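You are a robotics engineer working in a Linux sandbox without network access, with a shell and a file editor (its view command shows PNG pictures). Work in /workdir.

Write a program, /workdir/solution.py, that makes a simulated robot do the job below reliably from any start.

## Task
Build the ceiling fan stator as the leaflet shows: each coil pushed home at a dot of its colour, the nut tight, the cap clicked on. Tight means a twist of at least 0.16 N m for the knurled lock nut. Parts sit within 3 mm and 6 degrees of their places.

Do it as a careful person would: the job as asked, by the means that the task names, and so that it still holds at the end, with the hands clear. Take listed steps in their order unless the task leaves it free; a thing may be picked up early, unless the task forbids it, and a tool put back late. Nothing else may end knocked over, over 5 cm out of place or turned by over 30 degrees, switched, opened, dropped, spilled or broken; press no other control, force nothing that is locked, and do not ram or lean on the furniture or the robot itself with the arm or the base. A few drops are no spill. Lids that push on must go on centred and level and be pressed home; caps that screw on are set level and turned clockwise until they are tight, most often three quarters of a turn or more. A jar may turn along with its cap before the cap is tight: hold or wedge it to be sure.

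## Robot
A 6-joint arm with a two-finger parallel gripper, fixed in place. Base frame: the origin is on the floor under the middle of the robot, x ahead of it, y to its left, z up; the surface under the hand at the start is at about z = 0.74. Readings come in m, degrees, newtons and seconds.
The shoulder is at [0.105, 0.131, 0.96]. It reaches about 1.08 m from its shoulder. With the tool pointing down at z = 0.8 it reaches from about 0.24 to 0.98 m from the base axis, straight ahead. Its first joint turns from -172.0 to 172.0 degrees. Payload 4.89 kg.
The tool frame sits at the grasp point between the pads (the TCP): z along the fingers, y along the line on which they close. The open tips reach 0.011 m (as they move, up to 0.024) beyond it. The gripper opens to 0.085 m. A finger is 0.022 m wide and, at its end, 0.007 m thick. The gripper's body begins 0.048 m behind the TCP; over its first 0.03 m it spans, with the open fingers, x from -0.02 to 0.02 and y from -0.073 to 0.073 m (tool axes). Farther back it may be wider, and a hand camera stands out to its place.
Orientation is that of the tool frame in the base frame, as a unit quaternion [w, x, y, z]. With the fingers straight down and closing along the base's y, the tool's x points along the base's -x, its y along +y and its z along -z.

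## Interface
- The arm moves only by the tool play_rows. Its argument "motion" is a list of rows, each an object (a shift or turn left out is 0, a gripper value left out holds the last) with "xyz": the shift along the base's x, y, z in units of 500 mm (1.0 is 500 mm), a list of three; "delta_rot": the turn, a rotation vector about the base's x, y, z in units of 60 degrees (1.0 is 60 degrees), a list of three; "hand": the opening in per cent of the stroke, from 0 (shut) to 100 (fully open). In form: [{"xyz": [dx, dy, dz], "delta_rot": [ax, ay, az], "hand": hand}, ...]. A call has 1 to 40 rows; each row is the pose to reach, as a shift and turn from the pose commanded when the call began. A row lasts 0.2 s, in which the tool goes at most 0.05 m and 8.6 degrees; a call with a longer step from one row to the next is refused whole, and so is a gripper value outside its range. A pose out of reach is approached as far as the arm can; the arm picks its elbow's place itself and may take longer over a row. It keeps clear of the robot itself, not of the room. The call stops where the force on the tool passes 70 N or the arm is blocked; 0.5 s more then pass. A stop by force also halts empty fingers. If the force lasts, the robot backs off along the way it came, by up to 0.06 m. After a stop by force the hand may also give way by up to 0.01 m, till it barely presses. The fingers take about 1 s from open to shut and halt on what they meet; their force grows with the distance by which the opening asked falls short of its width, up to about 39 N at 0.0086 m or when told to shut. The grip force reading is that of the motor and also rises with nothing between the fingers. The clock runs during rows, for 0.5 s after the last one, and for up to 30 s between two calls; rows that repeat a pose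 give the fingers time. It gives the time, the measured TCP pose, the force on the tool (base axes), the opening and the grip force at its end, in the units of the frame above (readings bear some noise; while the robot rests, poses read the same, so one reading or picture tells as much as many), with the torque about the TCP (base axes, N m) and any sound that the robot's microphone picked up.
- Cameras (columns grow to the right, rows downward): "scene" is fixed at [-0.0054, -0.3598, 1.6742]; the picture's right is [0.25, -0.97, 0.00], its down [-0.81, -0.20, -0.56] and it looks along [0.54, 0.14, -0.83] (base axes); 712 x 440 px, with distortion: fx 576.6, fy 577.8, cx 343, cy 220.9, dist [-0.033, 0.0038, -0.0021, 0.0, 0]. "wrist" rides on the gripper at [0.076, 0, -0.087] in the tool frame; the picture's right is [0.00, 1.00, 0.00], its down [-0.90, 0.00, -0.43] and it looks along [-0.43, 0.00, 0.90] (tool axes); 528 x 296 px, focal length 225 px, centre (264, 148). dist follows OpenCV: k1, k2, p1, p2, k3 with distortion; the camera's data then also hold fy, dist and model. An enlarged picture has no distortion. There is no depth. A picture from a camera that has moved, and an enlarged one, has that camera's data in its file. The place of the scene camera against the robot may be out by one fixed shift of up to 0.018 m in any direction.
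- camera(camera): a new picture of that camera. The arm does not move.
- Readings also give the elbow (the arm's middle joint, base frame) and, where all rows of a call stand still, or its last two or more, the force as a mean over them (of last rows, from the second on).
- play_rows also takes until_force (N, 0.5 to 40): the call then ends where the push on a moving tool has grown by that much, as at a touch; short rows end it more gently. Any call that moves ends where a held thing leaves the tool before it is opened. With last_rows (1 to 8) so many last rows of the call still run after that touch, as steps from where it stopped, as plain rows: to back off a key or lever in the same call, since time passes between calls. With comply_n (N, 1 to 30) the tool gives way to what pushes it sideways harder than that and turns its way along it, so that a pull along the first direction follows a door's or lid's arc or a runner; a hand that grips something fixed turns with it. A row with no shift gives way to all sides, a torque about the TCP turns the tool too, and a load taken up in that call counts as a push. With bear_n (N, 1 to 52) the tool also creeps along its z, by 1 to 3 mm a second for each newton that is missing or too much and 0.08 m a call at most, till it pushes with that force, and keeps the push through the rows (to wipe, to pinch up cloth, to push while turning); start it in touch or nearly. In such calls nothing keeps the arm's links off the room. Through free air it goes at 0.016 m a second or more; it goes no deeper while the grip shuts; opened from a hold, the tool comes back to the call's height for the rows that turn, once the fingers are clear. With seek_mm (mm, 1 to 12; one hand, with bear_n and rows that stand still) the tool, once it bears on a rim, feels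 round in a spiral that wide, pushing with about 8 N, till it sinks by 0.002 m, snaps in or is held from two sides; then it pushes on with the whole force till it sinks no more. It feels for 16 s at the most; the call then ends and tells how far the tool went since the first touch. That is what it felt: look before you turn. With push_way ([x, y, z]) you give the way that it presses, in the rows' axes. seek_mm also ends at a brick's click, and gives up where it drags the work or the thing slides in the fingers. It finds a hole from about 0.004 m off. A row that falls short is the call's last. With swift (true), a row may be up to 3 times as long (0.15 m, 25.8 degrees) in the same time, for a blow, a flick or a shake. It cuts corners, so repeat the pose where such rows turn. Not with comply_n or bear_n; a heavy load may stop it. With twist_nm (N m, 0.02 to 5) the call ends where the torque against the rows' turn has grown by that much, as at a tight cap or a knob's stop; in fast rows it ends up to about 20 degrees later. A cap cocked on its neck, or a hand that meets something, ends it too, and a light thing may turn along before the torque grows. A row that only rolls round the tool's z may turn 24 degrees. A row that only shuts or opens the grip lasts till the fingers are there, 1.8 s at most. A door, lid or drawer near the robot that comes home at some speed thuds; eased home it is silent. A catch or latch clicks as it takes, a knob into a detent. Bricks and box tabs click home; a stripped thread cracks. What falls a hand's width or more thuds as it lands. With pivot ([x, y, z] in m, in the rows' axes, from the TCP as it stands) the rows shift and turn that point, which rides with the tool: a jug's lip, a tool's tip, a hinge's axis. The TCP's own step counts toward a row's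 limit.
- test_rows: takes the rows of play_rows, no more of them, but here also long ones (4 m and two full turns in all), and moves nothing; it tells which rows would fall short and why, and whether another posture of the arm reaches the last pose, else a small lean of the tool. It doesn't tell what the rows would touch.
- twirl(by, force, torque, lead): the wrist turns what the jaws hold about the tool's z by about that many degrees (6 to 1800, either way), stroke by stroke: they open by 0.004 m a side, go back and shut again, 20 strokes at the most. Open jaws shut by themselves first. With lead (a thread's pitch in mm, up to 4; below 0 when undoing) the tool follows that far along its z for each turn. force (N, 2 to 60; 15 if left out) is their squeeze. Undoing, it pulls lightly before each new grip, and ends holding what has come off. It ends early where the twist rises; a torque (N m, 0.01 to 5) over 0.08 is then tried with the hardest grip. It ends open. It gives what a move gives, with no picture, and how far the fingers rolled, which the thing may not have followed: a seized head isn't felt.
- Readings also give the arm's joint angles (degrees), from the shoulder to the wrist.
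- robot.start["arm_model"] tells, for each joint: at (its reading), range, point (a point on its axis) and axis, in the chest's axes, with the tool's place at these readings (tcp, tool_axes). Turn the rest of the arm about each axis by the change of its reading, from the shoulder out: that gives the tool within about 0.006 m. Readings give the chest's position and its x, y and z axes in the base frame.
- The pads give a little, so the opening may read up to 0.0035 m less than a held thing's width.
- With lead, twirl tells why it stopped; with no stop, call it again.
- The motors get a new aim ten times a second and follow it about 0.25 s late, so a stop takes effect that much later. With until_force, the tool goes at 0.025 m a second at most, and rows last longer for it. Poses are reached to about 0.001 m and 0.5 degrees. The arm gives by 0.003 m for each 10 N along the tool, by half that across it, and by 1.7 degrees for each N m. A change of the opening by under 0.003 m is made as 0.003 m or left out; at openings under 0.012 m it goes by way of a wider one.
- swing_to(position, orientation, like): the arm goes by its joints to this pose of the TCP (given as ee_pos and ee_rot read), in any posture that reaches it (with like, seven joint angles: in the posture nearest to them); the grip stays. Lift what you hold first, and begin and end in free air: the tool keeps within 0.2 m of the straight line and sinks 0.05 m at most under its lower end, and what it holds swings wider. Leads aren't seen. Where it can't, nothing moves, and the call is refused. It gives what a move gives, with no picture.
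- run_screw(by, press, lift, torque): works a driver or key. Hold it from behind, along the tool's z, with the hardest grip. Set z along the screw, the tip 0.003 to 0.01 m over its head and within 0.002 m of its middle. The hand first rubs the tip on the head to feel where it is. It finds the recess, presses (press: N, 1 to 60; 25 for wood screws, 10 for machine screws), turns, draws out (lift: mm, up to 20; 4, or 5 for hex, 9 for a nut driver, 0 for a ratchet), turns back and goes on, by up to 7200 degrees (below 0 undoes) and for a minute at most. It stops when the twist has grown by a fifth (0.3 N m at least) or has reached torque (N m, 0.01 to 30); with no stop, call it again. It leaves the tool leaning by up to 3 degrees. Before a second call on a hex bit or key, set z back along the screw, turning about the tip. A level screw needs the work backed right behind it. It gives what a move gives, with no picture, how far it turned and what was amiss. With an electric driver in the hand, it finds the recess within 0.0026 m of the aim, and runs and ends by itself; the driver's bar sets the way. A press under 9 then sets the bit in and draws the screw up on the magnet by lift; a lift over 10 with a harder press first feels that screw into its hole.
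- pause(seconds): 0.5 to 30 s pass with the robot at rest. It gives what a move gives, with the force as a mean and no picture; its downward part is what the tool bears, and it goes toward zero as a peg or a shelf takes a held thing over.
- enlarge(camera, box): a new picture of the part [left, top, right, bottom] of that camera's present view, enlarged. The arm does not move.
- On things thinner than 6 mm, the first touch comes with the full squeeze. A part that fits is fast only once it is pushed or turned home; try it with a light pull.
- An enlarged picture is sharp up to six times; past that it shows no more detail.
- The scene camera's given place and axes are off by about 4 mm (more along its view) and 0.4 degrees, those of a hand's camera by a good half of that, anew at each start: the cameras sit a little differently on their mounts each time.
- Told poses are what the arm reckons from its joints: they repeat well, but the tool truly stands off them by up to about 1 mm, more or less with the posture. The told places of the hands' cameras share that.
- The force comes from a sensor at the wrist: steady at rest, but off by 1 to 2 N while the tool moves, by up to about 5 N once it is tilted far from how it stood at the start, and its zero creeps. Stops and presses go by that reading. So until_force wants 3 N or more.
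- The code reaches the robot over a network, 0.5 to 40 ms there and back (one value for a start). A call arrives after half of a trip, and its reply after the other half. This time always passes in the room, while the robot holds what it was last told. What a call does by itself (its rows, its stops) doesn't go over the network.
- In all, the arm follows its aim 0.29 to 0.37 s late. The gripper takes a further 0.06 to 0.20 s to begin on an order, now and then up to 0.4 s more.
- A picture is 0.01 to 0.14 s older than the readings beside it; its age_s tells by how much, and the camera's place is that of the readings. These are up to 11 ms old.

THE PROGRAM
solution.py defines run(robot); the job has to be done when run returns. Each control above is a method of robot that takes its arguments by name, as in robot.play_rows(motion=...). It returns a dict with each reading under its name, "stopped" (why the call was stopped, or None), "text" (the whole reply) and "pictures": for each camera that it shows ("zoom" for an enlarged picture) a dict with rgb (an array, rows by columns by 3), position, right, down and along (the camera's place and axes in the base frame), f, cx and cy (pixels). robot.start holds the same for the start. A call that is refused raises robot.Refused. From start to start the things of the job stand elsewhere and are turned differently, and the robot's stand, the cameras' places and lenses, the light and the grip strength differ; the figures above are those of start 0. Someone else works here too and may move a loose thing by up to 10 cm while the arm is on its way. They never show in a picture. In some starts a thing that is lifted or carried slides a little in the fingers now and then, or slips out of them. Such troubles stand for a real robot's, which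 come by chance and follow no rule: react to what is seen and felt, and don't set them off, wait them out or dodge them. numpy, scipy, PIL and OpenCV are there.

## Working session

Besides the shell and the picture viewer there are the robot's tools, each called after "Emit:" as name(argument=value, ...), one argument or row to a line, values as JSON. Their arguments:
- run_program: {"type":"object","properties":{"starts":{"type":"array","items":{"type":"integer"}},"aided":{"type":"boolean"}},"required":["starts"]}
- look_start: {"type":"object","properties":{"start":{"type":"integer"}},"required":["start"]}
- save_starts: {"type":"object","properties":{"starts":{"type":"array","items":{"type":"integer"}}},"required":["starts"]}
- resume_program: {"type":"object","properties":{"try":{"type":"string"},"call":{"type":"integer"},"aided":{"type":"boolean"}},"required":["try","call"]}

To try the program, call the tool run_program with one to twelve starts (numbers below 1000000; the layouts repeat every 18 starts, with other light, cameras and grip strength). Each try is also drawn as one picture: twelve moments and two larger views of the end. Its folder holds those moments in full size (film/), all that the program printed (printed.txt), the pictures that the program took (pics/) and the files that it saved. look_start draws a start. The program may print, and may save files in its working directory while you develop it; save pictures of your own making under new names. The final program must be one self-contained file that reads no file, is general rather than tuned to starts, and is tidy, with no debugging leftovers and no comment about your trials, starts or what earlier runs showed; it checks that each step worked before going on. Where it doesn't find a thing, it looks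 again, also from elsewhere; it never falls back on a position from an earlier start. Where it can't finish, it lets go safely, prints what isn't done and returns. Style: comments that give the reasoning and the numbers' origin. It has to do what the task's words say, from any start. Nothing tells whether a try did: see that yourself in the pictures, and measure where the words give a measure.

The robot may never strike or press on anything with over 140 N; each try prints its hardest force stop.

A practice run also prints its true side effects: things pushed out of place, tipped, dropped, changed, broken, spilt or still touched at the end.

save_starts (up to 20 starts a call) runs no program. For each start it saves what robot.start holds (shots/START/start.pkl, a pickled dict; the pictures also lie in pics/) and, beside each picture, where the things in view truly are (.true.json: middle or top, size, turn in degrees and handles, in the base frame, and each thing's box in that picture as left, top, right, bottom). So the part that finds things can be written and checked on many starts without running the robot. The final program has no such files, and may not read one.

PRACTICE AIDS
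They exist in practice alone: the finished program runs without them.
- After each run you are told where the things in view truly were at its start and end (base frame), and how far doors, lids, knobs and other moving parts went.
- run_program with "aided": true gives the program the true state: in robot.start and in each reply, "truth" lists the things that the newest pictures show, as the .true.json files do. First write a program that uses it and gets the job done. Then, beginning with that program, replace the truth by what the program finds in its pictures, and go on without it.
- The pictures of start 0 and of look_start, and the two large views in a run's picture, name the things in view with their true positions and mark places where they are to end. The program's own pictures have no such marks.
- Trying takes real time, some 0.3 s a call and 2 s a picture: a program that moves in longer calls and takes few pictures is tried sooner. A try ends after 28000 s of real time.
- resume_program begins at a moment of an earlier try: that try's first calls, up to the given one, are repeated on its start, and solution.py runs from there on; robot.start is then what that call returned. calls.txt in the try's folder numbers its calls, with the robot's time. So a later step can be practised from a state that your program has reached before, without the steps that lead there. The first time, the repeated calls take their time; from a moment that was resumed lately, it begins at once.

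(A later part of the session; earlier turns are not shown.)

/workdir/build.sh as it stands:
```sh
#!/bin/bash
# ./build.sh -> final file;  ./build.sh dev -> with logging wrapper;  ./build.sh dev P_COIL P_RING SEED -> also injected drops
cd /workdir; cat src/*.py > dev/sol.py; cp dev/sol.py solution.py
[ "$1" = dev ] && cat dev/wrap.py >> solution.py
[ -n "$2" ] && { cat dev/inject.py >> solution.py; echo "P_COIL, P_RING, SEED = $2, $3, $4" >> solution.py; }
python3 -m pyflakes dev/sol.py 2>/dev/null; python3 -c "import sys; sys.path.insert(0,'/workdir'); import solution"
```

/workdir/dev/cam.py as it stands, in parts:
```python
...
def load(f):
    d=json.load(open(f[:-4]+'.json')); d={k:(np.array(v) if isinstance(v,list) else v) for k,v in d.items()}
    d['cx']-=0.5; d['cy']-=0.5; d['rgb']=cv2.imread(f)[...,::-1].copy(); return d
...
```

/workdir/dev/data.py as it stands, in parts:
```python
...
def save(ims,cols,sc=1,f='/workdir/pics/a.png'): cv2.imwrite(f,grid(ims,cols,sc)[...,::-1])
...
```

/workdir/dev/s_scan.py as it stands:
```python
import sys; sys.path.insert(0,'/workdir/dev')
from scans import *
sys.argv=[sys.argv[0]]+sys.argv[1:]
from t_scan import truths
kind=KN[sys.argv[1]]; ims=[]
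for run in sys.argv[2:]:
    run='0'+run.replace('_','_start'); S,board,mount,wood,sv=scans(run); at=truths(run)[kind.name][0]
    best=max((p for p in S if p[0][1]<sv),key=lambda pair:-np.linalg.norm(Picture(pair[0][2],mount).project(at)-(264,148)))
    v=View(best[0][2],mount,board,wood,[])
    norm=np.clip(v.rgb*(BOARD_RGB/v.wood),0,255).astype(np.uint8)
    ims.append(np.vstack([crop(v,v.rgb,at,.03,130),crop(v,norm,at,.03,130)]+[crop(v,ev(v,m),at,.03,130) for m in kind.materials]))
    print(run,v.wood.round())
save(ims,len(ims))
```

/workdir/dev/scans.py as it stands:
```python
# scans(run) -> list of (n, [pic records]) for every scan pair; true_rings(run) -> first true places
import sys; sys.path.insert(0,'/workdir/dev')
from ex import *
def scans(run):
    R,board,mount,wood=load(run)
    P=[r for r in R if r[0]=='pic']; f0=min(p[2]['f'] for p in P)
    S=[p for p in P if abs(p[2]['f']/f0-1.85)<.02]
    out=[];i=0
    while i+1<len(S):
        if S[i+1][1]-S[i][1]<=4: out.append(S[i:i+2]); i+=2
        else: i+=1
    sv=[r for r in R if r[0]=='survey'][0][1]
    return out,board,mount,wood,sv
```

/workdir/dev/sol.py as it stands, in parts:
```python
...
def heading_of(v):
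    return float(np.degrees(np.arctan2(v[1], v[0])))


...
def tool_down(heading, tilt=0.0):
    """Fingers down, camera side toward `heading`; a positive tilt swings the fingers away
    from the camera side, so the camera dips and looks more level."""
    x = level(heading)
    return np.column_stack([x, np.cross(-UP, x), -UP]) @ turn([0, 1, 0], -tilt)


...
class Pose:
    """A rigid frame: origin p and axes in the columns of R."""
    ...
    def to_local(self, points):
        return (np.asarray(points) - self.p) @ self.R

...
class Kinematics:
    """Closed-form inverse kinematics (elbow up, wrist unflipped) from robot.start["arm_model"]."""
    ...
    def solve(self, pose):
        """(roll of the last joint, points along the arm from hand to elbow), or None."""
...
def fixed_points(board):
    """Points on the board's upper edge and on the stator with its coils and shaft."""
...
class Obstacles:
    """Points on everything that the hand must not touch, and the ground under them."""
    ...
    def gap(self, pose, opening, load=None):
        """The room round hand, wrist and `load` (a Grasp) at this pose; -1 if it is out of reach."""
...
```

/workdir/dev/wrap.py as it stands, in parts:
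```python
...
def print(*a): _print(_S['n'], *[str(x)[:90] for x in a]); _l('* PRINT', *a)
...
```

View /workdir/runs/021_start68/film.png

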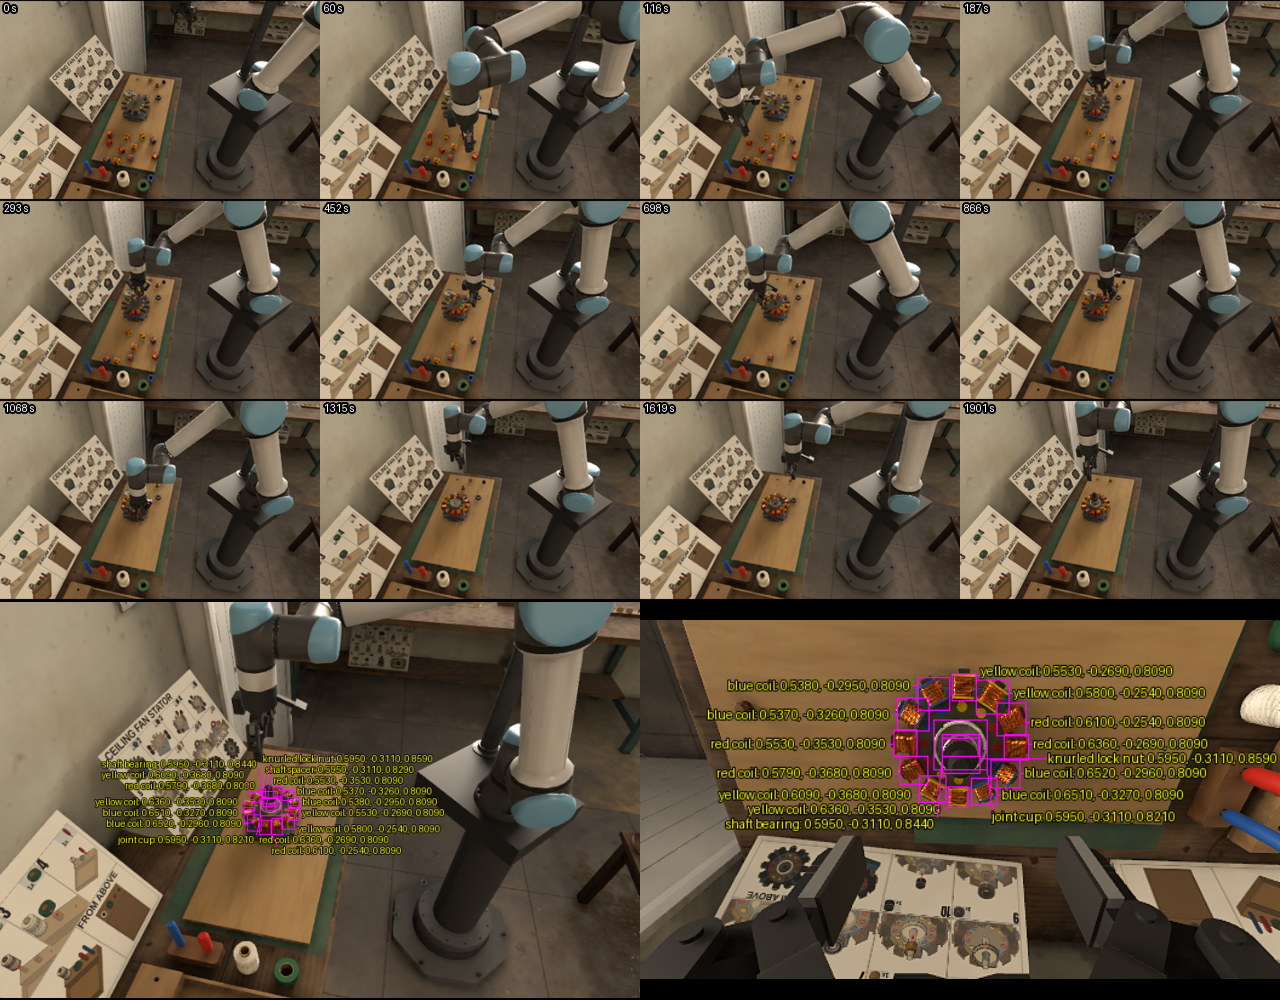

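```bash
cd /workdir && for f in runs/018_start52 runs/021_start55 runs/021_start70; do echo == $f; grep -B4 'leant' $f/log.txt | cut -c1-200; done; grep -n 'def tool_down' -A8 src/10_geometry.py; cat runs/021_start68/printed.txt | tail
```

```text
== runs/018_start52
* set_down [0.555, -0.423, 0.774] 0.1s
#523 860.6 play_ 3  [0.4744, -0.4741, 0.8273] [-0.7, -1.3, 1.1] -0.07 0.0213 30.7 
#524 864.8 play_ 18  [0.5547, -0.4234, 0.8271] [-1.6, 0.2, 0.9] -0.3 0.0213 30.6 
#525 866.2 play_ 4  [0.5546, -0.4235, 0.794] [-1.4, 0.0, 0.4] -0.24 0.0213 30.7 
#526 868.8 play_ 12 {'until_force': 3.5} [0.5546, -0.4236, 0.7787] [-1.6, 0.8, 1.3] -0.24 0.0213 30.6 ['the wrist leant on something, up to 8 N', 'stopped in row 10: the force on the tool changed by a
== runs/021_start55
* set_down [0.843, -0.114, 0.78] 0.0s
#386 612.4 play_ 3  [0.8583, -0.0793, 0.8273] [-0.6, 0.3, 0.4] -0.04 0.0219 34.6 
#387 617.4 play_ 22  [0.8428, -0.1147, 0.8275] [1.5, 0.9, 0.2] 0.21 0.0219 34.9 
#388 618.6 play_ 3  [0.8427, -0.1147, 0.7999] [1.0, 0.8, 0.8] 0.17 0.0219 34.5 
#389 621.6 play_ 12 {'until_force': 3.5} [0.8427, -0.1141, 0.7812] [1.6, 0.5, 1.5] 0.2 0.0219 34.6 ['the wrist leant on something, up to 12 N', 'stopped in row 12: the force on the tool changed by as 
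#390 622.6 play_ 1  [0.8427, -0.1141, 0.7812] [1.3, 0.5, 0.8] 0.21 0.0339 0.1 
#391 624.0 play_ 4  [0.8397, -0.1431, 0.8003] [1.2, 1.1, 0.6] 0.17 0.0339 0.0 ['the wrist leant on something, up to 4 N']
== runs/021_start70
#641 1075.0 play_ 4  [0.4618, -0.4874, 0.8053] [-1.1, -0.2, -1.0] 0.0 0.0212 44.8 
* set_down [0.558, -0.422, 0.775] 0.2s
#642 1076.5 play_ 3  [0.4615, -0.4871, 0.8277] [-2.1, -0.1, -1.0] 0.07 0.0212 45.2 
#643 1080.7 play_ 18  [0.5577, -0.4217, 0.8273] [-2.0, -0.7, -0.9] -0.25 0.0212 44.4 
#644 1082.2 play_ 4  [0.5578, -0.4218, 0.7938] [-2.3, 0.0, -0.4] -0.23 0.0212 44.7 ['the wrist leant on something, up to 6 N']
#645 1085.2 play_ 12 {'until_force': 3.5} [0.5577, -0.4218, 0.7757] [-1.8, -0.5, 1.9] -0.19 0.0212 45.2 ['the wrist leant on something, up to 10 N', 'stopped in row 12: the force on the tool changed b
34:def tool_down(heading, tilt=0.0):
35-    """Fingers down, camera side toward `heading`; a positive tilt swings the fingers away
36-    from the camera side, so the camera dips and looks more level."""
37-    x = level(heading)
38-    return np.column_stack([x, np.cross(-UP, x), -UP]) @ turn([0, 1, 0], -tilt)
39-
40-
41-def frame_on(z, hint=(1.0, 0.3, 0.1)):
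42-    """A rotation matrix whose third column is z and whose first is nearest to `hint`."""
387 Trying again: the part slipped out of the fingers
407 Trying again: the part slipped out of the fingers
499 Trying again: the part slipped out of the fingers
561 Trying again: the fingers did not close on the blue coil
772 Trying again: the part slipped out of the fingers
790 Trying again: the part slipped out of the fingers
826 Trying again: the part slipped out of the fingers
865 Trying again: the arm was stopped in row 4: the arm was blocked; the commanded pose is now the measured 
997 Trying again: the part slipped out of the fingers
1073 The stator is built.
```

Emit:
save_starts(
  starts=[52,55,68,70],
)

```text
shots/52: start.pkl, pics/000_scene.true.json, pics/000_wrist.true.json
shots/55: start.pkl, pics/000_scene.true.json, pics/000_wrist.true.json
shots/68: start.pkl, pics/000_scene.true.json, pics/000_wrist.true.json
shots/70: start.pkl, pics/000_scene.true.json, pics/000_wrist.true.json
```

```bash
cd /workdir
grep -B22 -m1 'leant' runs/021_start55/log.txt | grep '^\*' | cut -c1-200; ls shots | tr '\n' ' '
```

```text
* examine blue coil [0.885, -0.057, 0.756] tilt 78 yaw -5 q 0.40 rest 0 -> blue coil [0.883, -0.057, 0.751] tilt 90 yaw 169 q 0.58 rest 1 [('blue coil', [-0.1, -0.7, -0.2], 170.0, 90)] 1.2s
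* pick blue coil final False tilt 33 w 22.0 open 34.0 gap 0.7 skew 0 lean 0 then -57 roll -61
* set_down [0.843, -0.114, 0.78] 0.0s
0 1 10 1000 11 12 13 14 15 16 17 18 19 2 3 34 36 4 5 500001 52 55 6 68 7 70 8 9 
```

```bash
cd /workdir && cat > /tmp/a5.py <<'E'
import sys; sys.path.insert(0,'/workdir/dev')
from scans import *
ims=[]
for run,tcp in (('018_start52',(.5546,-.4236,.7787)),('021_start55',(.8427,-.1141,.7812)),('021_start70',(.5578,-.4218,.7938)),('021_start68',(.4735,-.4708,.8032))):
    R,board,mount,wood=load(run); st=pickle.load(open('/workdir/shots/%s/start.pkl'%run.split('start')[1],'rb'))
    K=Kinematics(st); cloud=[r for r in R if r[0]=='survey'][0][2]; tcp=np.array(tcp)
    ob=Obstacles(np.vstack([cloud,fixed_points(board)]),board,K)
    L=board.frame.to_local(cloud); print(run,'tcp',board.frame.to_local(tcp).round(3),'board',board.low.round(3),board.high.round(3))
    im=np.full((450,450,3),255,np.uint8); px=lambda l:(int((l[1]+.6)*500),int(400-l[2]*500))
    for l in L[np.abs(L[:,0]-board.frame.to_local(tcp)[0])<.25]: cv2.circle(im,px(l),0,(0,0,0))
    n=0
    for swing in (0,30,-30,60,-60,90,-90,120,-120,150,-150):
        pose=Pose(tcp,tool_down(heading_of(-tcp)+swing,-57)); g=ob.gap(pose,.035)
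        if g>-1:
            J=board.frame.to_local(K.solve(pose)[1]); print('  swing',swing,'gap %.3f'%g,J[:3].round(2).tolist())
            if g>-.003 and n<2:
                for j in J[:3]: cv2.circle(im,px(j),35,((255,0,0),(0,0,255))[n])
                n+=1
    ims.append(im)
save(ims,2)
E
python /tmp/a5.py
```

```text
018_start52 tcp [-0.207 -0.052  0.027] board [-0.311 -0.125] [0.308 0.161]
  swing 0 gap 0.003 [[-0.18, -0.25, 0.16], [-0.18, -0.2, 0.24], [-0.31, -0.19, 0.24]]
  swing 30 gap 0.002 [[-0.08, -0.21, 0.16], [-0.09, -0.15, 0.24], [-0.22, -0.16, 0.24]]
  swing -30 gap 0.008 [[-0.28, -0.24, 0.16], [-0.27, -0.19, 0.24], [-0.41, -0.16, 0.24]]
  swing 60 gap 0.006 [[-0.02, -0.13, 0.16], [-0.03, -0.05, 0.22], [-0.16, -0.07, 0.22]]
  swing -60 gap 0.000 [[-0.37, -0.18, 0.16], [-0.35, -0.12, 0.24], [-0.48, -0.08, 0.24]]
  swing 90 gap -0.038 [[-0.01, -0.03, 0.16], [-0.02, 0.07, 0.17], [-0.16, 0.05, 0.17]]
  swing -90 gap 0.008 [[-0.41, -0.08, 0.16], [-0.38, -0.01, 0.22], [-0.5, 0.05, 0.22]]
  swing 120 gap -0.008 [[-0.05, 0.07, 0.16], [-0.06, 0.15, 0.1], [-0.19, 0.13, 0.1]]
  swing -120 gap -0.046 [[-0.4, 0.03, 0.16], [-0.35, 0.11, 0.17], [-0.47, 0.17, 0.17]]
  swing 150 gap -0.043 [[-0.13, 0.14, 0.16], [-0.13, 0.19, 0.08], [-0.26, 0.19, 0.08]]
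  swing -150 gap 0.003 [[-0.33, 0.11, 0.16], [-0.3, 0.18, 0.1], [-0.42, 0.24, 0.1]]
021_start55 tcp [ 0.266 -0.087  0.029] board [-0.311 -0.126] [0.309 0.165]
  swing 90 gap -0.023 [[0.43, 0.04, 0.16], [0.36, 0.11, 0.17], [0.26, 0.02, 0.17]]
  swing -90 gap -0.007 [[0.1, -0.21, 0.16], [0.09, -0.13, 0.21], [-0.05, -0.16, 0.21]]
  swing 120 gap -0.001 [[0.34, 0.1, 0.16], [0.29, 0.16, 0.1], [0.19, 0.08, 0.1]]
  swing -120 gap -0.027 [[0.06, -0.11, 0.16], [0.04, -0.02, 0.15], [-0.09, -0.04, 0.15]]
  swing 150 gap -0.017 [[0.24, 0.11, 0.16], [0.21, 0.16, 0.08], [0.1, 0.09, 0.08]]
  swing -150 gap -0.047 [[0.08, -0.01, 0.16], [0.06, 0.06, 0.09], [-0.07, 0.03, 0.09]]
021_start70 tcp [-0.204 -0.052  0.042] board [-0.308 -0.125] [0.312 0.161]
  swing 0 gap 0.012 [[-0.18, -0.25, 0.17], [-0.17, -0.2, 0.26], [-0.31, -0.19, 0.26]]
  swing 30 gap 0.012 [[-0.08, -0.21, 0.17], [-0.08, -0.15, 0.25], [-0.22, -0.16, 0.25]]
  swing -30 gap 0.012 [[-0.28, -0.24, 0.17], [-0.27, -0.19, 0.26], [-0.4, -0.16, 0.26]]
  swing 60 gap 0.005 [[-0.02, -0.13, 0.17], [-0.03, -0.05, 0.24], [-0.16, -0.07, 0.24]]
  swing -60 gap 0.012 [[-0.36, -0.18, 0.17], [-0.35, -0.12, 0.25], [-0.47, -0.08, 0.25]]
  swing 90 gap -0.027 [[-0.0, -0.02, 0.17], [-0.02, 0.07, 0.18], [-0.15, 0.05, 0.18]]
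  swing -90 gap -0.036 [[-0.41, -0.08, 0.17], [-0.37, -0.01, 0.24], [-0.5, 0.05, 0.24]]
  swing 120 gap -0.001 [[-0.04, 0.07, 0.17], [-0.05, 0.15, 0.11], [-0.19, 0.13, 0.11]]
  swing -120 gap -0.039 [[-0.39, 0.03, 0.17], [-0.35, 0.11, 0.18], [-0.47, 0.17, 0.18]]
  swing 150 gap 0.012 [[-0.13, 0.14, 0.17], [-0.13, 0.19, 0.09], [-0.26, 0.19, 0.09]]
  swing -150 gap 0.009 [[-0.33, 0.11, 0.17], [-0.3, 0.18, 0.11], [-0.42, 0.24, 0.11]]
021_start68 tcp [-0.197 -0.029  0.051] board [-0.31  -0.127] [0.311 0.16 ]
  swing 0 gap 0.012 [[-0.2, -0.23, 0.18], [-0.18, -0.18, 0.27], [-0.32, -0.15, 0.27]]
  swing 30 gap 0.012 [[-0.09, -0.2, 0.18], [-0.09, -0.14, 0.26], [-0.22, -0.13, 0.26]]
  swing -30 gap 0.012 [[-0.3, -0.21, 0.18], [-0.28, -0.15, 0.27], [-0.41, -0.11, 0.27]]
  swing 60 gap -0.001 [[-0.02, -0.13, 0.18], [-0.02, -0.05, 0.24], [-0.16, -0.05, 0.24]]
  swing -60 gap -0.020 [[-0.37, -0.13, 0.18], [-0.35, -0.08, 0.26], [-0.47, -0.02, 0.26]]
  swing 90 gap -0.016 [[0.01, -0.03, 0.18], [0.0, 0.07, 0.19], [-0.13, 0.07, 0.19]]
  swing -90 gap -0.008 [[-0.4, -0.03, 0.18], [-0.36, 0.03, 0.25], [-0.47, 0.11, 0.25]]
  swing 120 gap 0.000 [[-0.02, 0.07, 0.18], [-0.02, 0.15, 0.12], [-0.16, 0.15, 0.12]]
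  swing -120 gap -0.022 [[-0.37, 0.07, 0.18], [-0.32, 0.15, 0.2], [-0.42, 0.23, 0.2]]
  swing -150 gap 0.012 [[-0.3, 0.15, 0.18], [-0.25, 0.22, 0.13], [-0.36, 0.29, 0.13]]
```

View /workdir/pics/a.png

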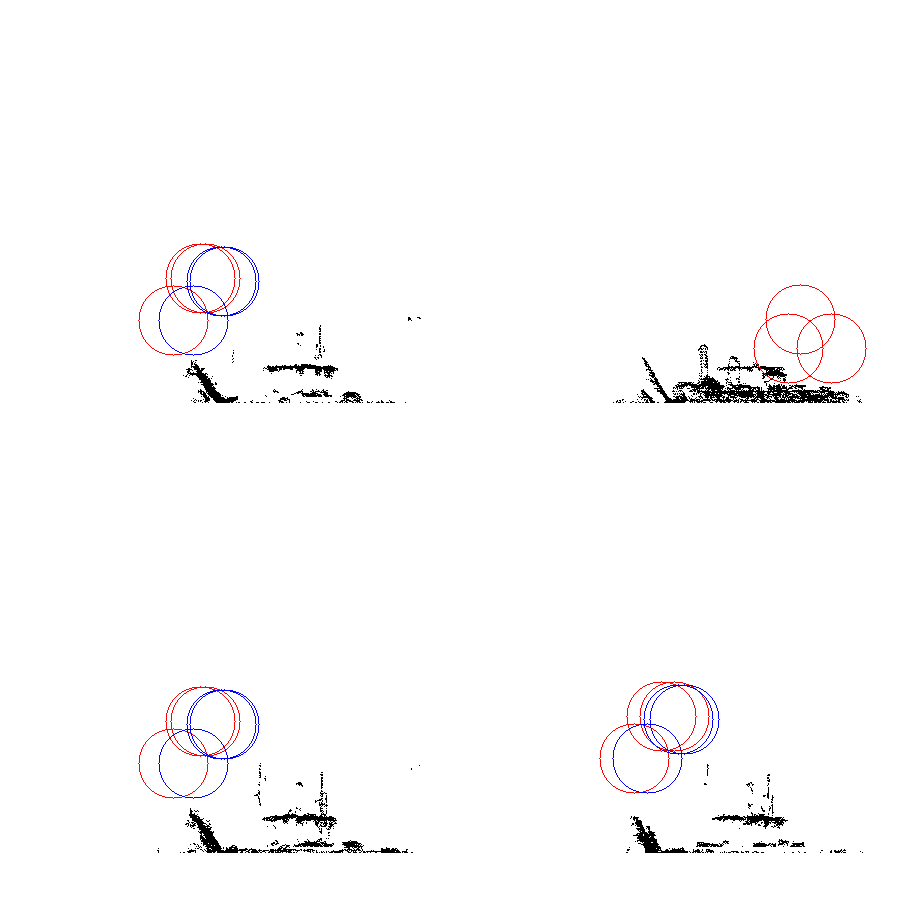

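```bash
cd /workdir && cat > solution.py <<'E'
def run(robot):
    s = robot.start
    print(s["ee_pos"], s["ee_rot"], s["joint angles"], s["elbow"])
    robot.camera(camera="scene")
    robot.enlarge(camera="scene", box=[150, 0, 600, 280])
E
```

```text
(no output)
```

Emit:
resume_program(
  try="021_start70",
  call=645,
)

```text
start 70: the program ran to its end; ended at 1085 s after 2 calls; force stops 0; side effects: cf spacer is still touched; picture: runs/023_start70/film.png
truly, at the start (base frame, m): red coil middle [0.826, -0.199, 0.766], turned 36.0 degrees; red coil middle [0.879, -0.176, 0.766], turned -97.0 degrees; yellow coil middle [0.905, -0.048, 0.766], turned 1.0 degrees; yellow coil middle [0.772, -0.132, 0.766], turned -78.0 degrees; blue coil middle [0.738, 0.098, 0.754], turned -87.0 degrees; blue coil middle [0.846, 0.001, 0.766], turned -89.0 degrees; red coil middle [0.709, 0.03, 0.766], turned 9.0 degrees; red coil middle [0.844, -0.091, 0.766], turned -168.0 degrees; yellow coil middle [0.727, -0.105, 0.766], turned 28.0 degrees; yellow coil middle [0.785, -0.049, 0.766], turned -45.0 degrees; blue coil middle [0.919, -0.132, 0.766], turned -3.0 degrees; blue coil middle [0.675, -0.033, 0.766], turned 114.0 degrees; joint cup middle [0.522, -0.358, 0.757], turned 79.0 degrees; shaft spacer middle [0.452, -0.497, 0.751], turned 134.0 degrees; shaft bearing middle [0.366, -0.388, 0.755], turned 17.0 degrees; fibre washer middle [0.463, -0.414, 0.763], turned -135.0 degrees
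truly, at the end (base frame, m): red coil middle [0.649, -0.297, 0.809], turned -105.0 degrees; red coil middle [0.623, -0.282, 0.809], turned -135.0 degrees; blue coil middle [0.608, -0.255, 0.809], turned 15.0 degrees; joint cup middle [0.665, -0.241, 0.821], turned 79.0 degrees; shaft spacer middle [0.55, -0.404, 0.762], turned -134.0 degrees; shaft bearing middle [0.366, -0.389, 0.754], turned 19.0 degrees; fibre washer middle [0.463, -0.414, 0.763], turned -135.0 degrees; knurled lock nut middle [0.44, -0.325, 0.758], turned -42.0 degrees; shaft cap middle [0.403, -0.354, 0.761], turned -135.0 degrees; ceiling fan core middle [0.665, -0.241, 0.819], turned -135.0 degrees; ceiling fan board middle [0.651, -0.226, 0.753], turned -135.0 degrees; ceiling fan leaflet middle [0.816, -0.466, 0.873], turned -129.0 degrees
[0.5579, -0.4218, 0.7759] [-0.399, 0.483, 0.735, 0.259] [-55.5, 69.8, 0.0, 37.4, 50.8, 81.1, 6.2] [0.292, -0.325, 1.107]
```

```bash
cd /workdir && ls runs/023_start70 runs/023_start70/pics | head -40; ls runs | tail -3
```

```text
runs/023_start70:
calls.txt
film
film.png
pics
printed.txt
solution.py

runs/023_start70/pics:
702_scene.json
702_scene.png
703_zoom.json
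703_zoom.png
021_start70
021_start72
023_start70
```

View /workdir/runs/023_start70/film.png

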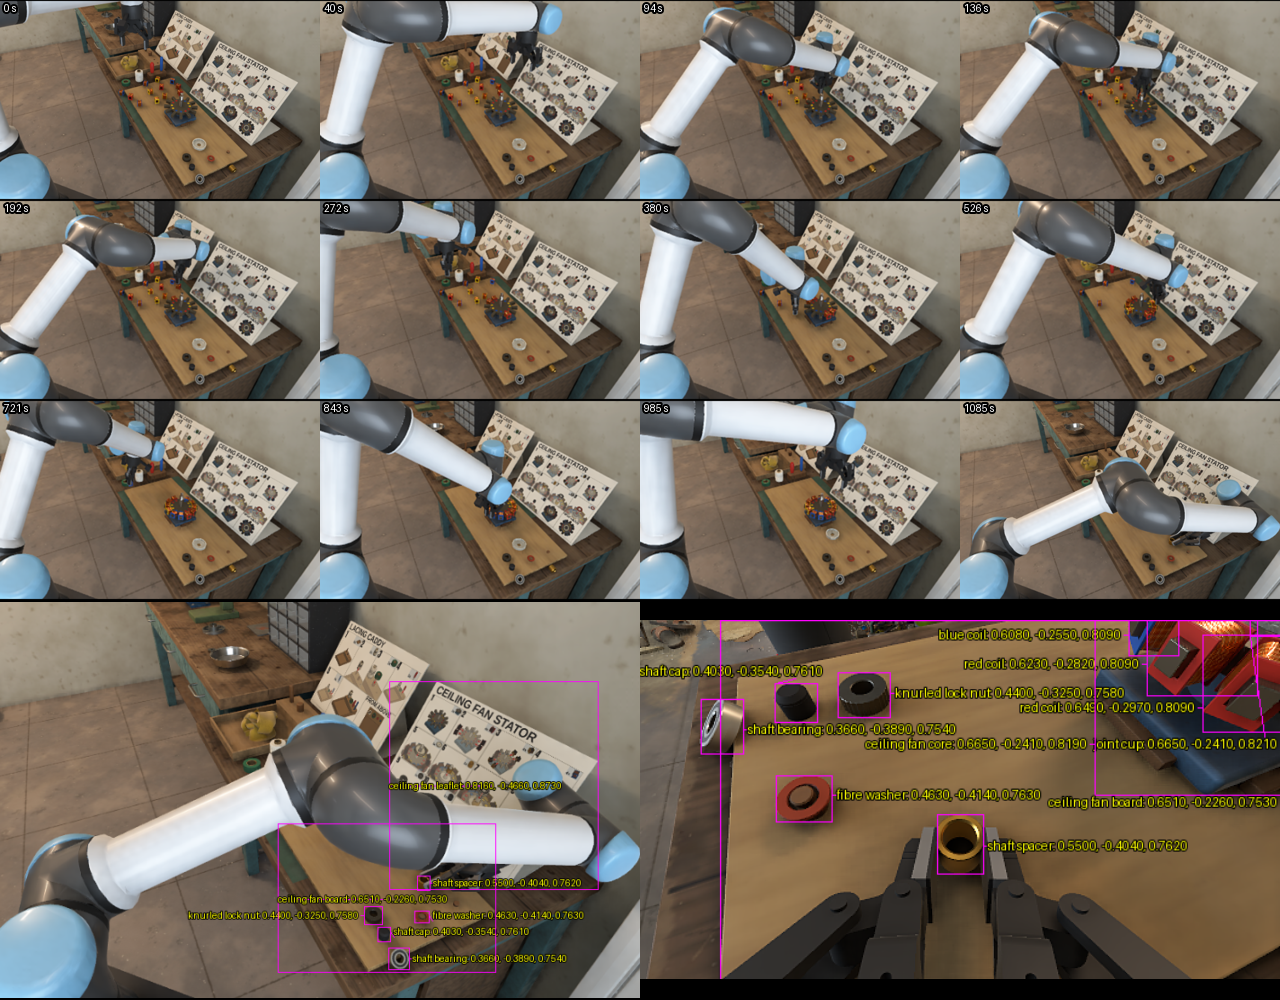

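```bash
cd /workdir && ./build.sh && cat > /tmp/a6.py <<'E'
import sys; sys.path.insert(0,'/workdir/dev')
from scans import *
seen={}
for f in sorted(glob.glob('/workdir/runs/*/rec.pkl'))[::-1]:
    run=f.split('/')[-2]; lay=int(run.split('start')[1])%18
    if lay in seen: continue
    R,board,mount,wood=load(run)
    if board is None: continue
    cloud=[r for r in R if r[0]=='survey'][0][2]; L=board.frame.to_local(cloud)
    B=L[(L[:,1]<board.low[1]-.02)&(L[:,2]>.02)]
    d=board.low[1]-B[:,1]-B[:,2]*np.tan(np.radians(30))
    row=[]
    for a,b in ((-.4,-.2),(-.2,0),(0,.2),(.2,.5)):
        m=(B[:,0]>a)&(B[:,0]<b)
        row.append('%5d %s'%(m.sum(),(np.percentile(d[m],[10,50])*1000).round() if m.sum()>20 else ''))
    seen[lay]=(run,round(heading_of(board.frame.R[:,0])),row,np.percentile(d,10).round(3),np.percentile(B[:,2],99).round(2))
for k in sorted(seen): print(k,*seen[k])
E
python /tmp/a6.py
```

```text
0 021_start72 45 ['  116 [27. 28.]', ' 1392 [25. 30.]', '  964 [21. 24.]', '    3 '] 0.022 0.09
1 021_start55 45 ['   88 [49. 51.]', ' 1159 [42. 46.]', '  449 [37. 39.]', '   13 '] 0.038 0.08
2 021_start56 45 ['   19 ', ' 1001 [43. 52.]', '  372 [26. 34.]', '   47 [ 7. 13.]'] 0.03 0.07
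3 019_start3 45 ['    0 ', '  368 [78. 81.]', '   12 ', '   52 [13. 74.]'] 0.076 0.05
4 020_start4 45 ['    0 ', '  353 [81. 84.]', '  149 [80. 85.]', '    7 '] 0.081 0.05
5 021_start59 45 ['  322 [36. 40.]', '  714 [54. 59.]', '   34 [86. 91.]', '   74 [10. 74.]'] 0.038 0.07
6 021_start60 45 ['    0 ', '  609 [69. 74.]', '  541 [57. 61.]', '  117 [ 8. 78.]'] 0.057 0.07
7 021_start61 45 ['    0 ', '  678 [58. 66.]', '  432 [42. 45.]', '   36 [10. 76.]'] 0.044 0.08
8 019_start8 45 ['    0 ', '  921 [51. 54.]', '  533 [65. 68.]', '   26 [ 9. 67.]'] 0.052 0.07
9 020_start9 45 ['    0 ', '  476 [76. 79.]', '  617 [53. 61.]', '  132 [11. 56.]'] 0.053 0.07
10 021_start64 45 ['    0 ', '  692 [66. 68.]', '  514 [70. 74.]', '  163 [10. 74.]'] 0.066 0.06
11 021_start65 45 ['    0 ', '  508 [69. 76.]', '  785 [51. 56.]', '  131 [10. 79.]'] 0.051 0.07
12 021_start66 45 ['    0 ', ' 1151 [40. 43.]', '  960 [34. 38.]', '  213 [34. 37.]'] 0.035 0.08
13 019_start13 45 ['   13 ', ' 1079 [48. 49.]', '  742 [46. 49.]', '   12 '] 0.047 0.08
14 021_start68 45 ['  158 [49. 52.]', '  719 [61. 65.]', '   18 ', '   28 [ 6. 11.]'] 0.052 0.06
15 021_start69 45 ['   10 ', ' 1139 [37. 40.]', '  886 [30. 33.]', '   50 [ 7. 76.]'] 0.031 0.08
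16 021_start70 45 ['   51 [53. 55.]', ' 1159 [37. 44.]', '  707 [24. 27.]', '   58 [ 6. 71.]'] 0.025 0.09
17 019_start17 45 ['  409 [29. 31.]', ' 1024 [42. 48.]', '   22 [53. 56.]', '    3 '] 0.031 0.08
```

```bash
cd /workdir && sed -n '/^def run(robot)/,$p' runs/020_start2/solution.py | tail -75 | cut -c1-170; cat runs/020_start*/printed.txt | cut -c1-130
```

```text
            _S['n'] += 1
            try: r = f(**kw)
            except s.Refused as e: _l('#%d' % _S['n'], name, 'REFUSED', e); raise
            _S['clock'] = r.get('clock', _S['clock'])
            if name in ('camera', 'enlarge'):
                _S['truth'] = r.get('truth', []); _l('#%d' % _S['n'], name)
                _REC.append(('pic', _S['n'], list(r['pictures'].values())[0], _S['truth']))
            else:
                o = {k: v for k, v in kw.items() if k != 'motion'}
                _l('#%d' % _S['n'], r['clock'], name[:5], len(kw.get('motion', ())), o or '', r['ee_pos'], r['force'], r['wrist_torque'][2], r['opening'], r['grip_force']
            return r
        return call
def _hook(owner, name, after):
    f = getattr(owner, name) if not isinstance(owner, dict) else owner[name]
    def g(*a, **k):
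        t = time.process_time(); r = f(*a, **k); after(r, time.process_time() - t, *a); return r
    if isinstance(owner, dict): owner[name] = g
    else: setattr(owner, name, g)
def _near(p):
    T = [t for t in _S['truth'] if np.linalg.norm(np.array(t['centre']) - p) < .02 and 'core' not in t['name']]
    return [(t['name'], _r(p - np.array(t['centre'])), t['yaw'], t['tilt']) for t in T[:1]]
def _part(p): return p and '%s %s tilt %.0f yaw %.0f q %.2f rest %d' % (p.kind.name, _r(p.pose.p, 3, 1), np.degrees(np.arccos(np.clip(p.pose.R[2, 2] if p.kind is CAP else
def _ex(r, t, b, guess):
    _l('* examine', _part(guess), '->', _part(r), r and _near(r.pose.p), '%.1fs' % t); _REC.append(('examine', _S['n'], guess.kind.name, guess.pose.p, r and (r.pose.p, r.
def _sv(r, t, b, kinds):
    _l('* survey %.1fs cloud' % t, len(b.cloud), 'board', _r(b.board.low), _r(b.board.high)); [_l('   ', _part(p)) for p in sorted(b.parts, key=lambda p: (p.kind.name, -p
    _REC.append(('survey', _S['n'], b.cloud.astype(np.float32), b.board.core, b.phase, b.eyes.mount, heading_of(b.board.frame.R[:, 0]), b.board.low, b.board.high, b.eyes.
def _sl(r, t, b):
    P = b.arm.pose; T = [t for t in _S['truth'] if np.linalg.norm(np.array(t['centre']) - P.to_world(b.grasp.in_hand.p)) < .02 and 'core' not in t['name']]
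    _l('* load', b.grasp.kind.name, _r(r), [(_r(P.to_local(t['centre']) - b.grasp.in_hand.p), t['tilt']) for t in T[:1]])
    _REC.append(('load', _S['n'], b.grasp.kind.name, (P.p, P.R), (b.grasp.in_hand.p, b.grasp.in_hand.R), (b.grasp.in_hand.p + UP * r, b.grasp.in_hand.R)))
_pick = Builder.pick
def _pk(b, part, g):
    ob = b.bench.obstacles(without=part)
    _l('* pick', part.kind.name, 'final', g.final, 'tilt %.0f' % np.degrees(np.arcsin(-g.pose.R[2, 0])), 'w', _r(g.width), 'open', _r(g.opening), 'gap', _r(ob.approach_ga
    return _pick(b, part, g)
Builder.pick = _pk
_hook(Bench, 'examine', _ex); _hook(Bench, 'survey', _sv); _hook(Builder, 'see_load', _sl)
_hook(Builder, 'press', lambda r, t, *a: _l('* press', a[1].name, _r(r)))
_hook(Builder, 'holds_twist', lambda r, t, *a: _l('* twist', r))
_hook(Builder, 'mount_coil', lambda r, t, b, n: _l('* MOUNTED', n, _r(b.coil_shift)))
_hook(globals(), 'plan_set_down', lambda r, t, *a: _l('* set_down', r and _r(r.p, 3, 1), '%.1fs' % t))
_hook(globals(), 'measure_stator', lambda r, t, a, e, *x: _l('* stator', _r(r[0]), round(r[1], 2), _r(e.mount, 2)))
_letgo = Builder.let_go
def _lg(b, by):
    if b.grasp.kind.is_round and hasattr(b.robot, 'camera'): _l('* let go', b.grasp.kind.name, _r(b.arm.pose.to_world(b.grasp.in_hand.p) - b.core - UP * b.grasp.kind.half
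    return _letgo(b, by)
Builder.let_go = _lg
_print = print
def print(*a): _print(_S['n'], *[str(x)[:90] for x in a]); _l('* PRINT', *a)
def run(robot):
    try: _run(_Robot(robot))
    except BaseException: _l(traceback.format_exc()); _print(traceback.format_exc()[-600:])
    finally:
        try:
            P = robot.camera(camera='scene'); T = P.get('truth', []); sv = [r for r in _REC if r[0] == 'survey'][0]
            _l('* END', [(t['name'][:3], round(1000 * float(np.linalg.norm((np.array(t['centre']) - sv[3])[:2])), 1), round(1000 * float(t['centre'][2] - sv[3][2]), 1), t
        except BaseException: pass
        open('log.txt', 'w').write('\n'.join(_LOG) + '\n'); pickle.dump(_REC, open('rec.pkl', 'wb'))

def _run(robot):
    b = Builder(robot); arm = b.arm
    b.get_bearings(); b.fetch(WASHER); b.set_down()
    for name, pre, bear, ask, then in [('B', .040, 0, .026, None), ('C', .033, 8, .026, None), ('D', .033, 8, 0, None), ('E', .032, 15, .0255, 0), ('F', .034, 0, .0265, 0
        part = b.bench.locate(WASHER); g = plan_grasp(part, b.bench.obstacles(without=part))[1]
        above = backed_off(g.pose, APPROACH); b.bench.travel(above, grip=pre); arm.feel(g.pose, 5, step=0.005)
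        if bear: arm.bear(bear, 2.0)
        z0 = arm.pose.p[2] - tip_reach(arm.opening) - b.bench.board.top
        o1 = arm.set_grip(ask); f1 = arm.reading['force'][2], arm.reading['grip_force']
        arm.play(arm.line(arm.aim, arm.aim.shifted(UP * .012), .004)); s1 = arm.reading['stopped']
        o2 = arm.set_grip(then) if then is not None else arm.opening
        arm.play(arm.line(arm.aim, above, .02) + [above] * 8); s2 = arm.reading['stopped']
        T = [t for t in robot.camera(camera='wrist')['truth'] if 'washer' in t['name']]
        _print(name, 'tips %.1f' % (z0 * 1000), o1, f1, bool(s1), o2, bool(s2), arm.opening, T and (_r(arm.pose.to_local(T[0]['centre']) - (0, 0, tip_reach(.028))), T[0][
        arm.feel(g.pose, 4, step=0.003); arm.set_grip(.04); arm.go(above)
B tips 0.1 0.0265 (4.1, 0.9) False 0.0258 False 0.0258 ([1.0, -0.5, 32.5], 0)
C tips -0.2 0.0258 (8.5, 0.7) False 0.0255 False 0.0255 ([-0.4, -0.8, 29.6], 0)
D tips -0.4 0.0255 (8.4, 35.2) False 0.0255 False 0.0255 ([0.9, -1.1, -0.4], 0)
E tips -0.4 0.0269 (16.3, 1.3) True 0.0 False 0.0 ([1.0, -0.1, 33.0], 0)
F tips -0.2 0.0255 (3.0, 4.8) False 0.0255 False 0.0255 ([0.3, -0.2, 0.5], 0)
G tips -0.4 0.0255 (18.1, 31.8) False 0.0255 False 0.0255 ([1.4, -0.2, 0.3], 0)
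H tips -0.3 0.0255 (5.1, 1.0) False 0.0255 False 0.0255 ([0.1, -0.4, -0.6], 0)
A tips -0.1 0.0252 (3.2, 34.8) False 0.0252 False 0.0252 ([-0.2, -0.2, -0.5], 0)
B tips -0.3 0.0267 (1.7, 0.1) False 0.0267 False 0.0267 ([0.3, -5.7, 30.9], 0)
C tips -0.3 0.0177 (3.9, 0.5) True 0.0261 False 0.0261 ([0.3, 2.3, 31.4], 0)
D tips -0.2 0.0 (15.1, 27.1) True 0.0 False 0.0 ([0.5, 0.1, 31.9], 0)
E tips -0.5 0.0255 (16.9, 1.4) False 0.0 False 0.0 ([20.1, 72.1, 25.5], 0)
F tips -0.3 0.0261 (5.7, 0.0) False 0.0 False 0.0 ([0.6, -0.2, 32.1], 0)
G tips -0.2 0.0255 (15.0, 37.4) False 0.0255 False 0.0255 ([0.8, 0.2, -1.5], 0)
H tips -0.2 0.0255 (5.7, 1.1) False 0.0255 False 0.0255 ([0.1, -0.6, -0.7], 1)
A tips -0.3 0.0255 (4.1, 37.9) False 0.0255 False 0.0255 ([1.0, 0.6, -0.7], 0)
B tips -0.3 0.0276 (3.2, 17.6) False 0.0276 True 0.026 ([-0.5, -5.9, 32.4], 0)
C tips -0.1 0.0264 (3.4, 0.1) False 0.026 False 0.026 ([1.3, 3.8, 31.0], 0)
D tips -0.0 0.0257 (7.9, 27.6) False 0.0257 False 0.0257 ([0.8, -0.1, -0.9], 0)
E tips -0.2 0.0273 (15.0, 3.4) True 0.0 False 0.0 ([1.6, 1.9, 31.8], 0)
F tips -0.3 0.0257 (5.6, 2.5) False 0.0 False 0.0 ([1.1, 0.4, 31.3], 0)
G tips -0.5 0.0257 (17.8, 25.4) True 0.0053 False 0.0 ([3.7, 7.1, 32.3], 0)
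H tips -0.2 0.0257 (6.2, 15.2) False 0.0251 False 0.0251 ([1.3, 2.4, 30.1], 0)
A tips -0.3 0.0257 (5.8, 28.6) True 0.0 False 0.0 ([0.6, 7.3, 31.5], 0)
```

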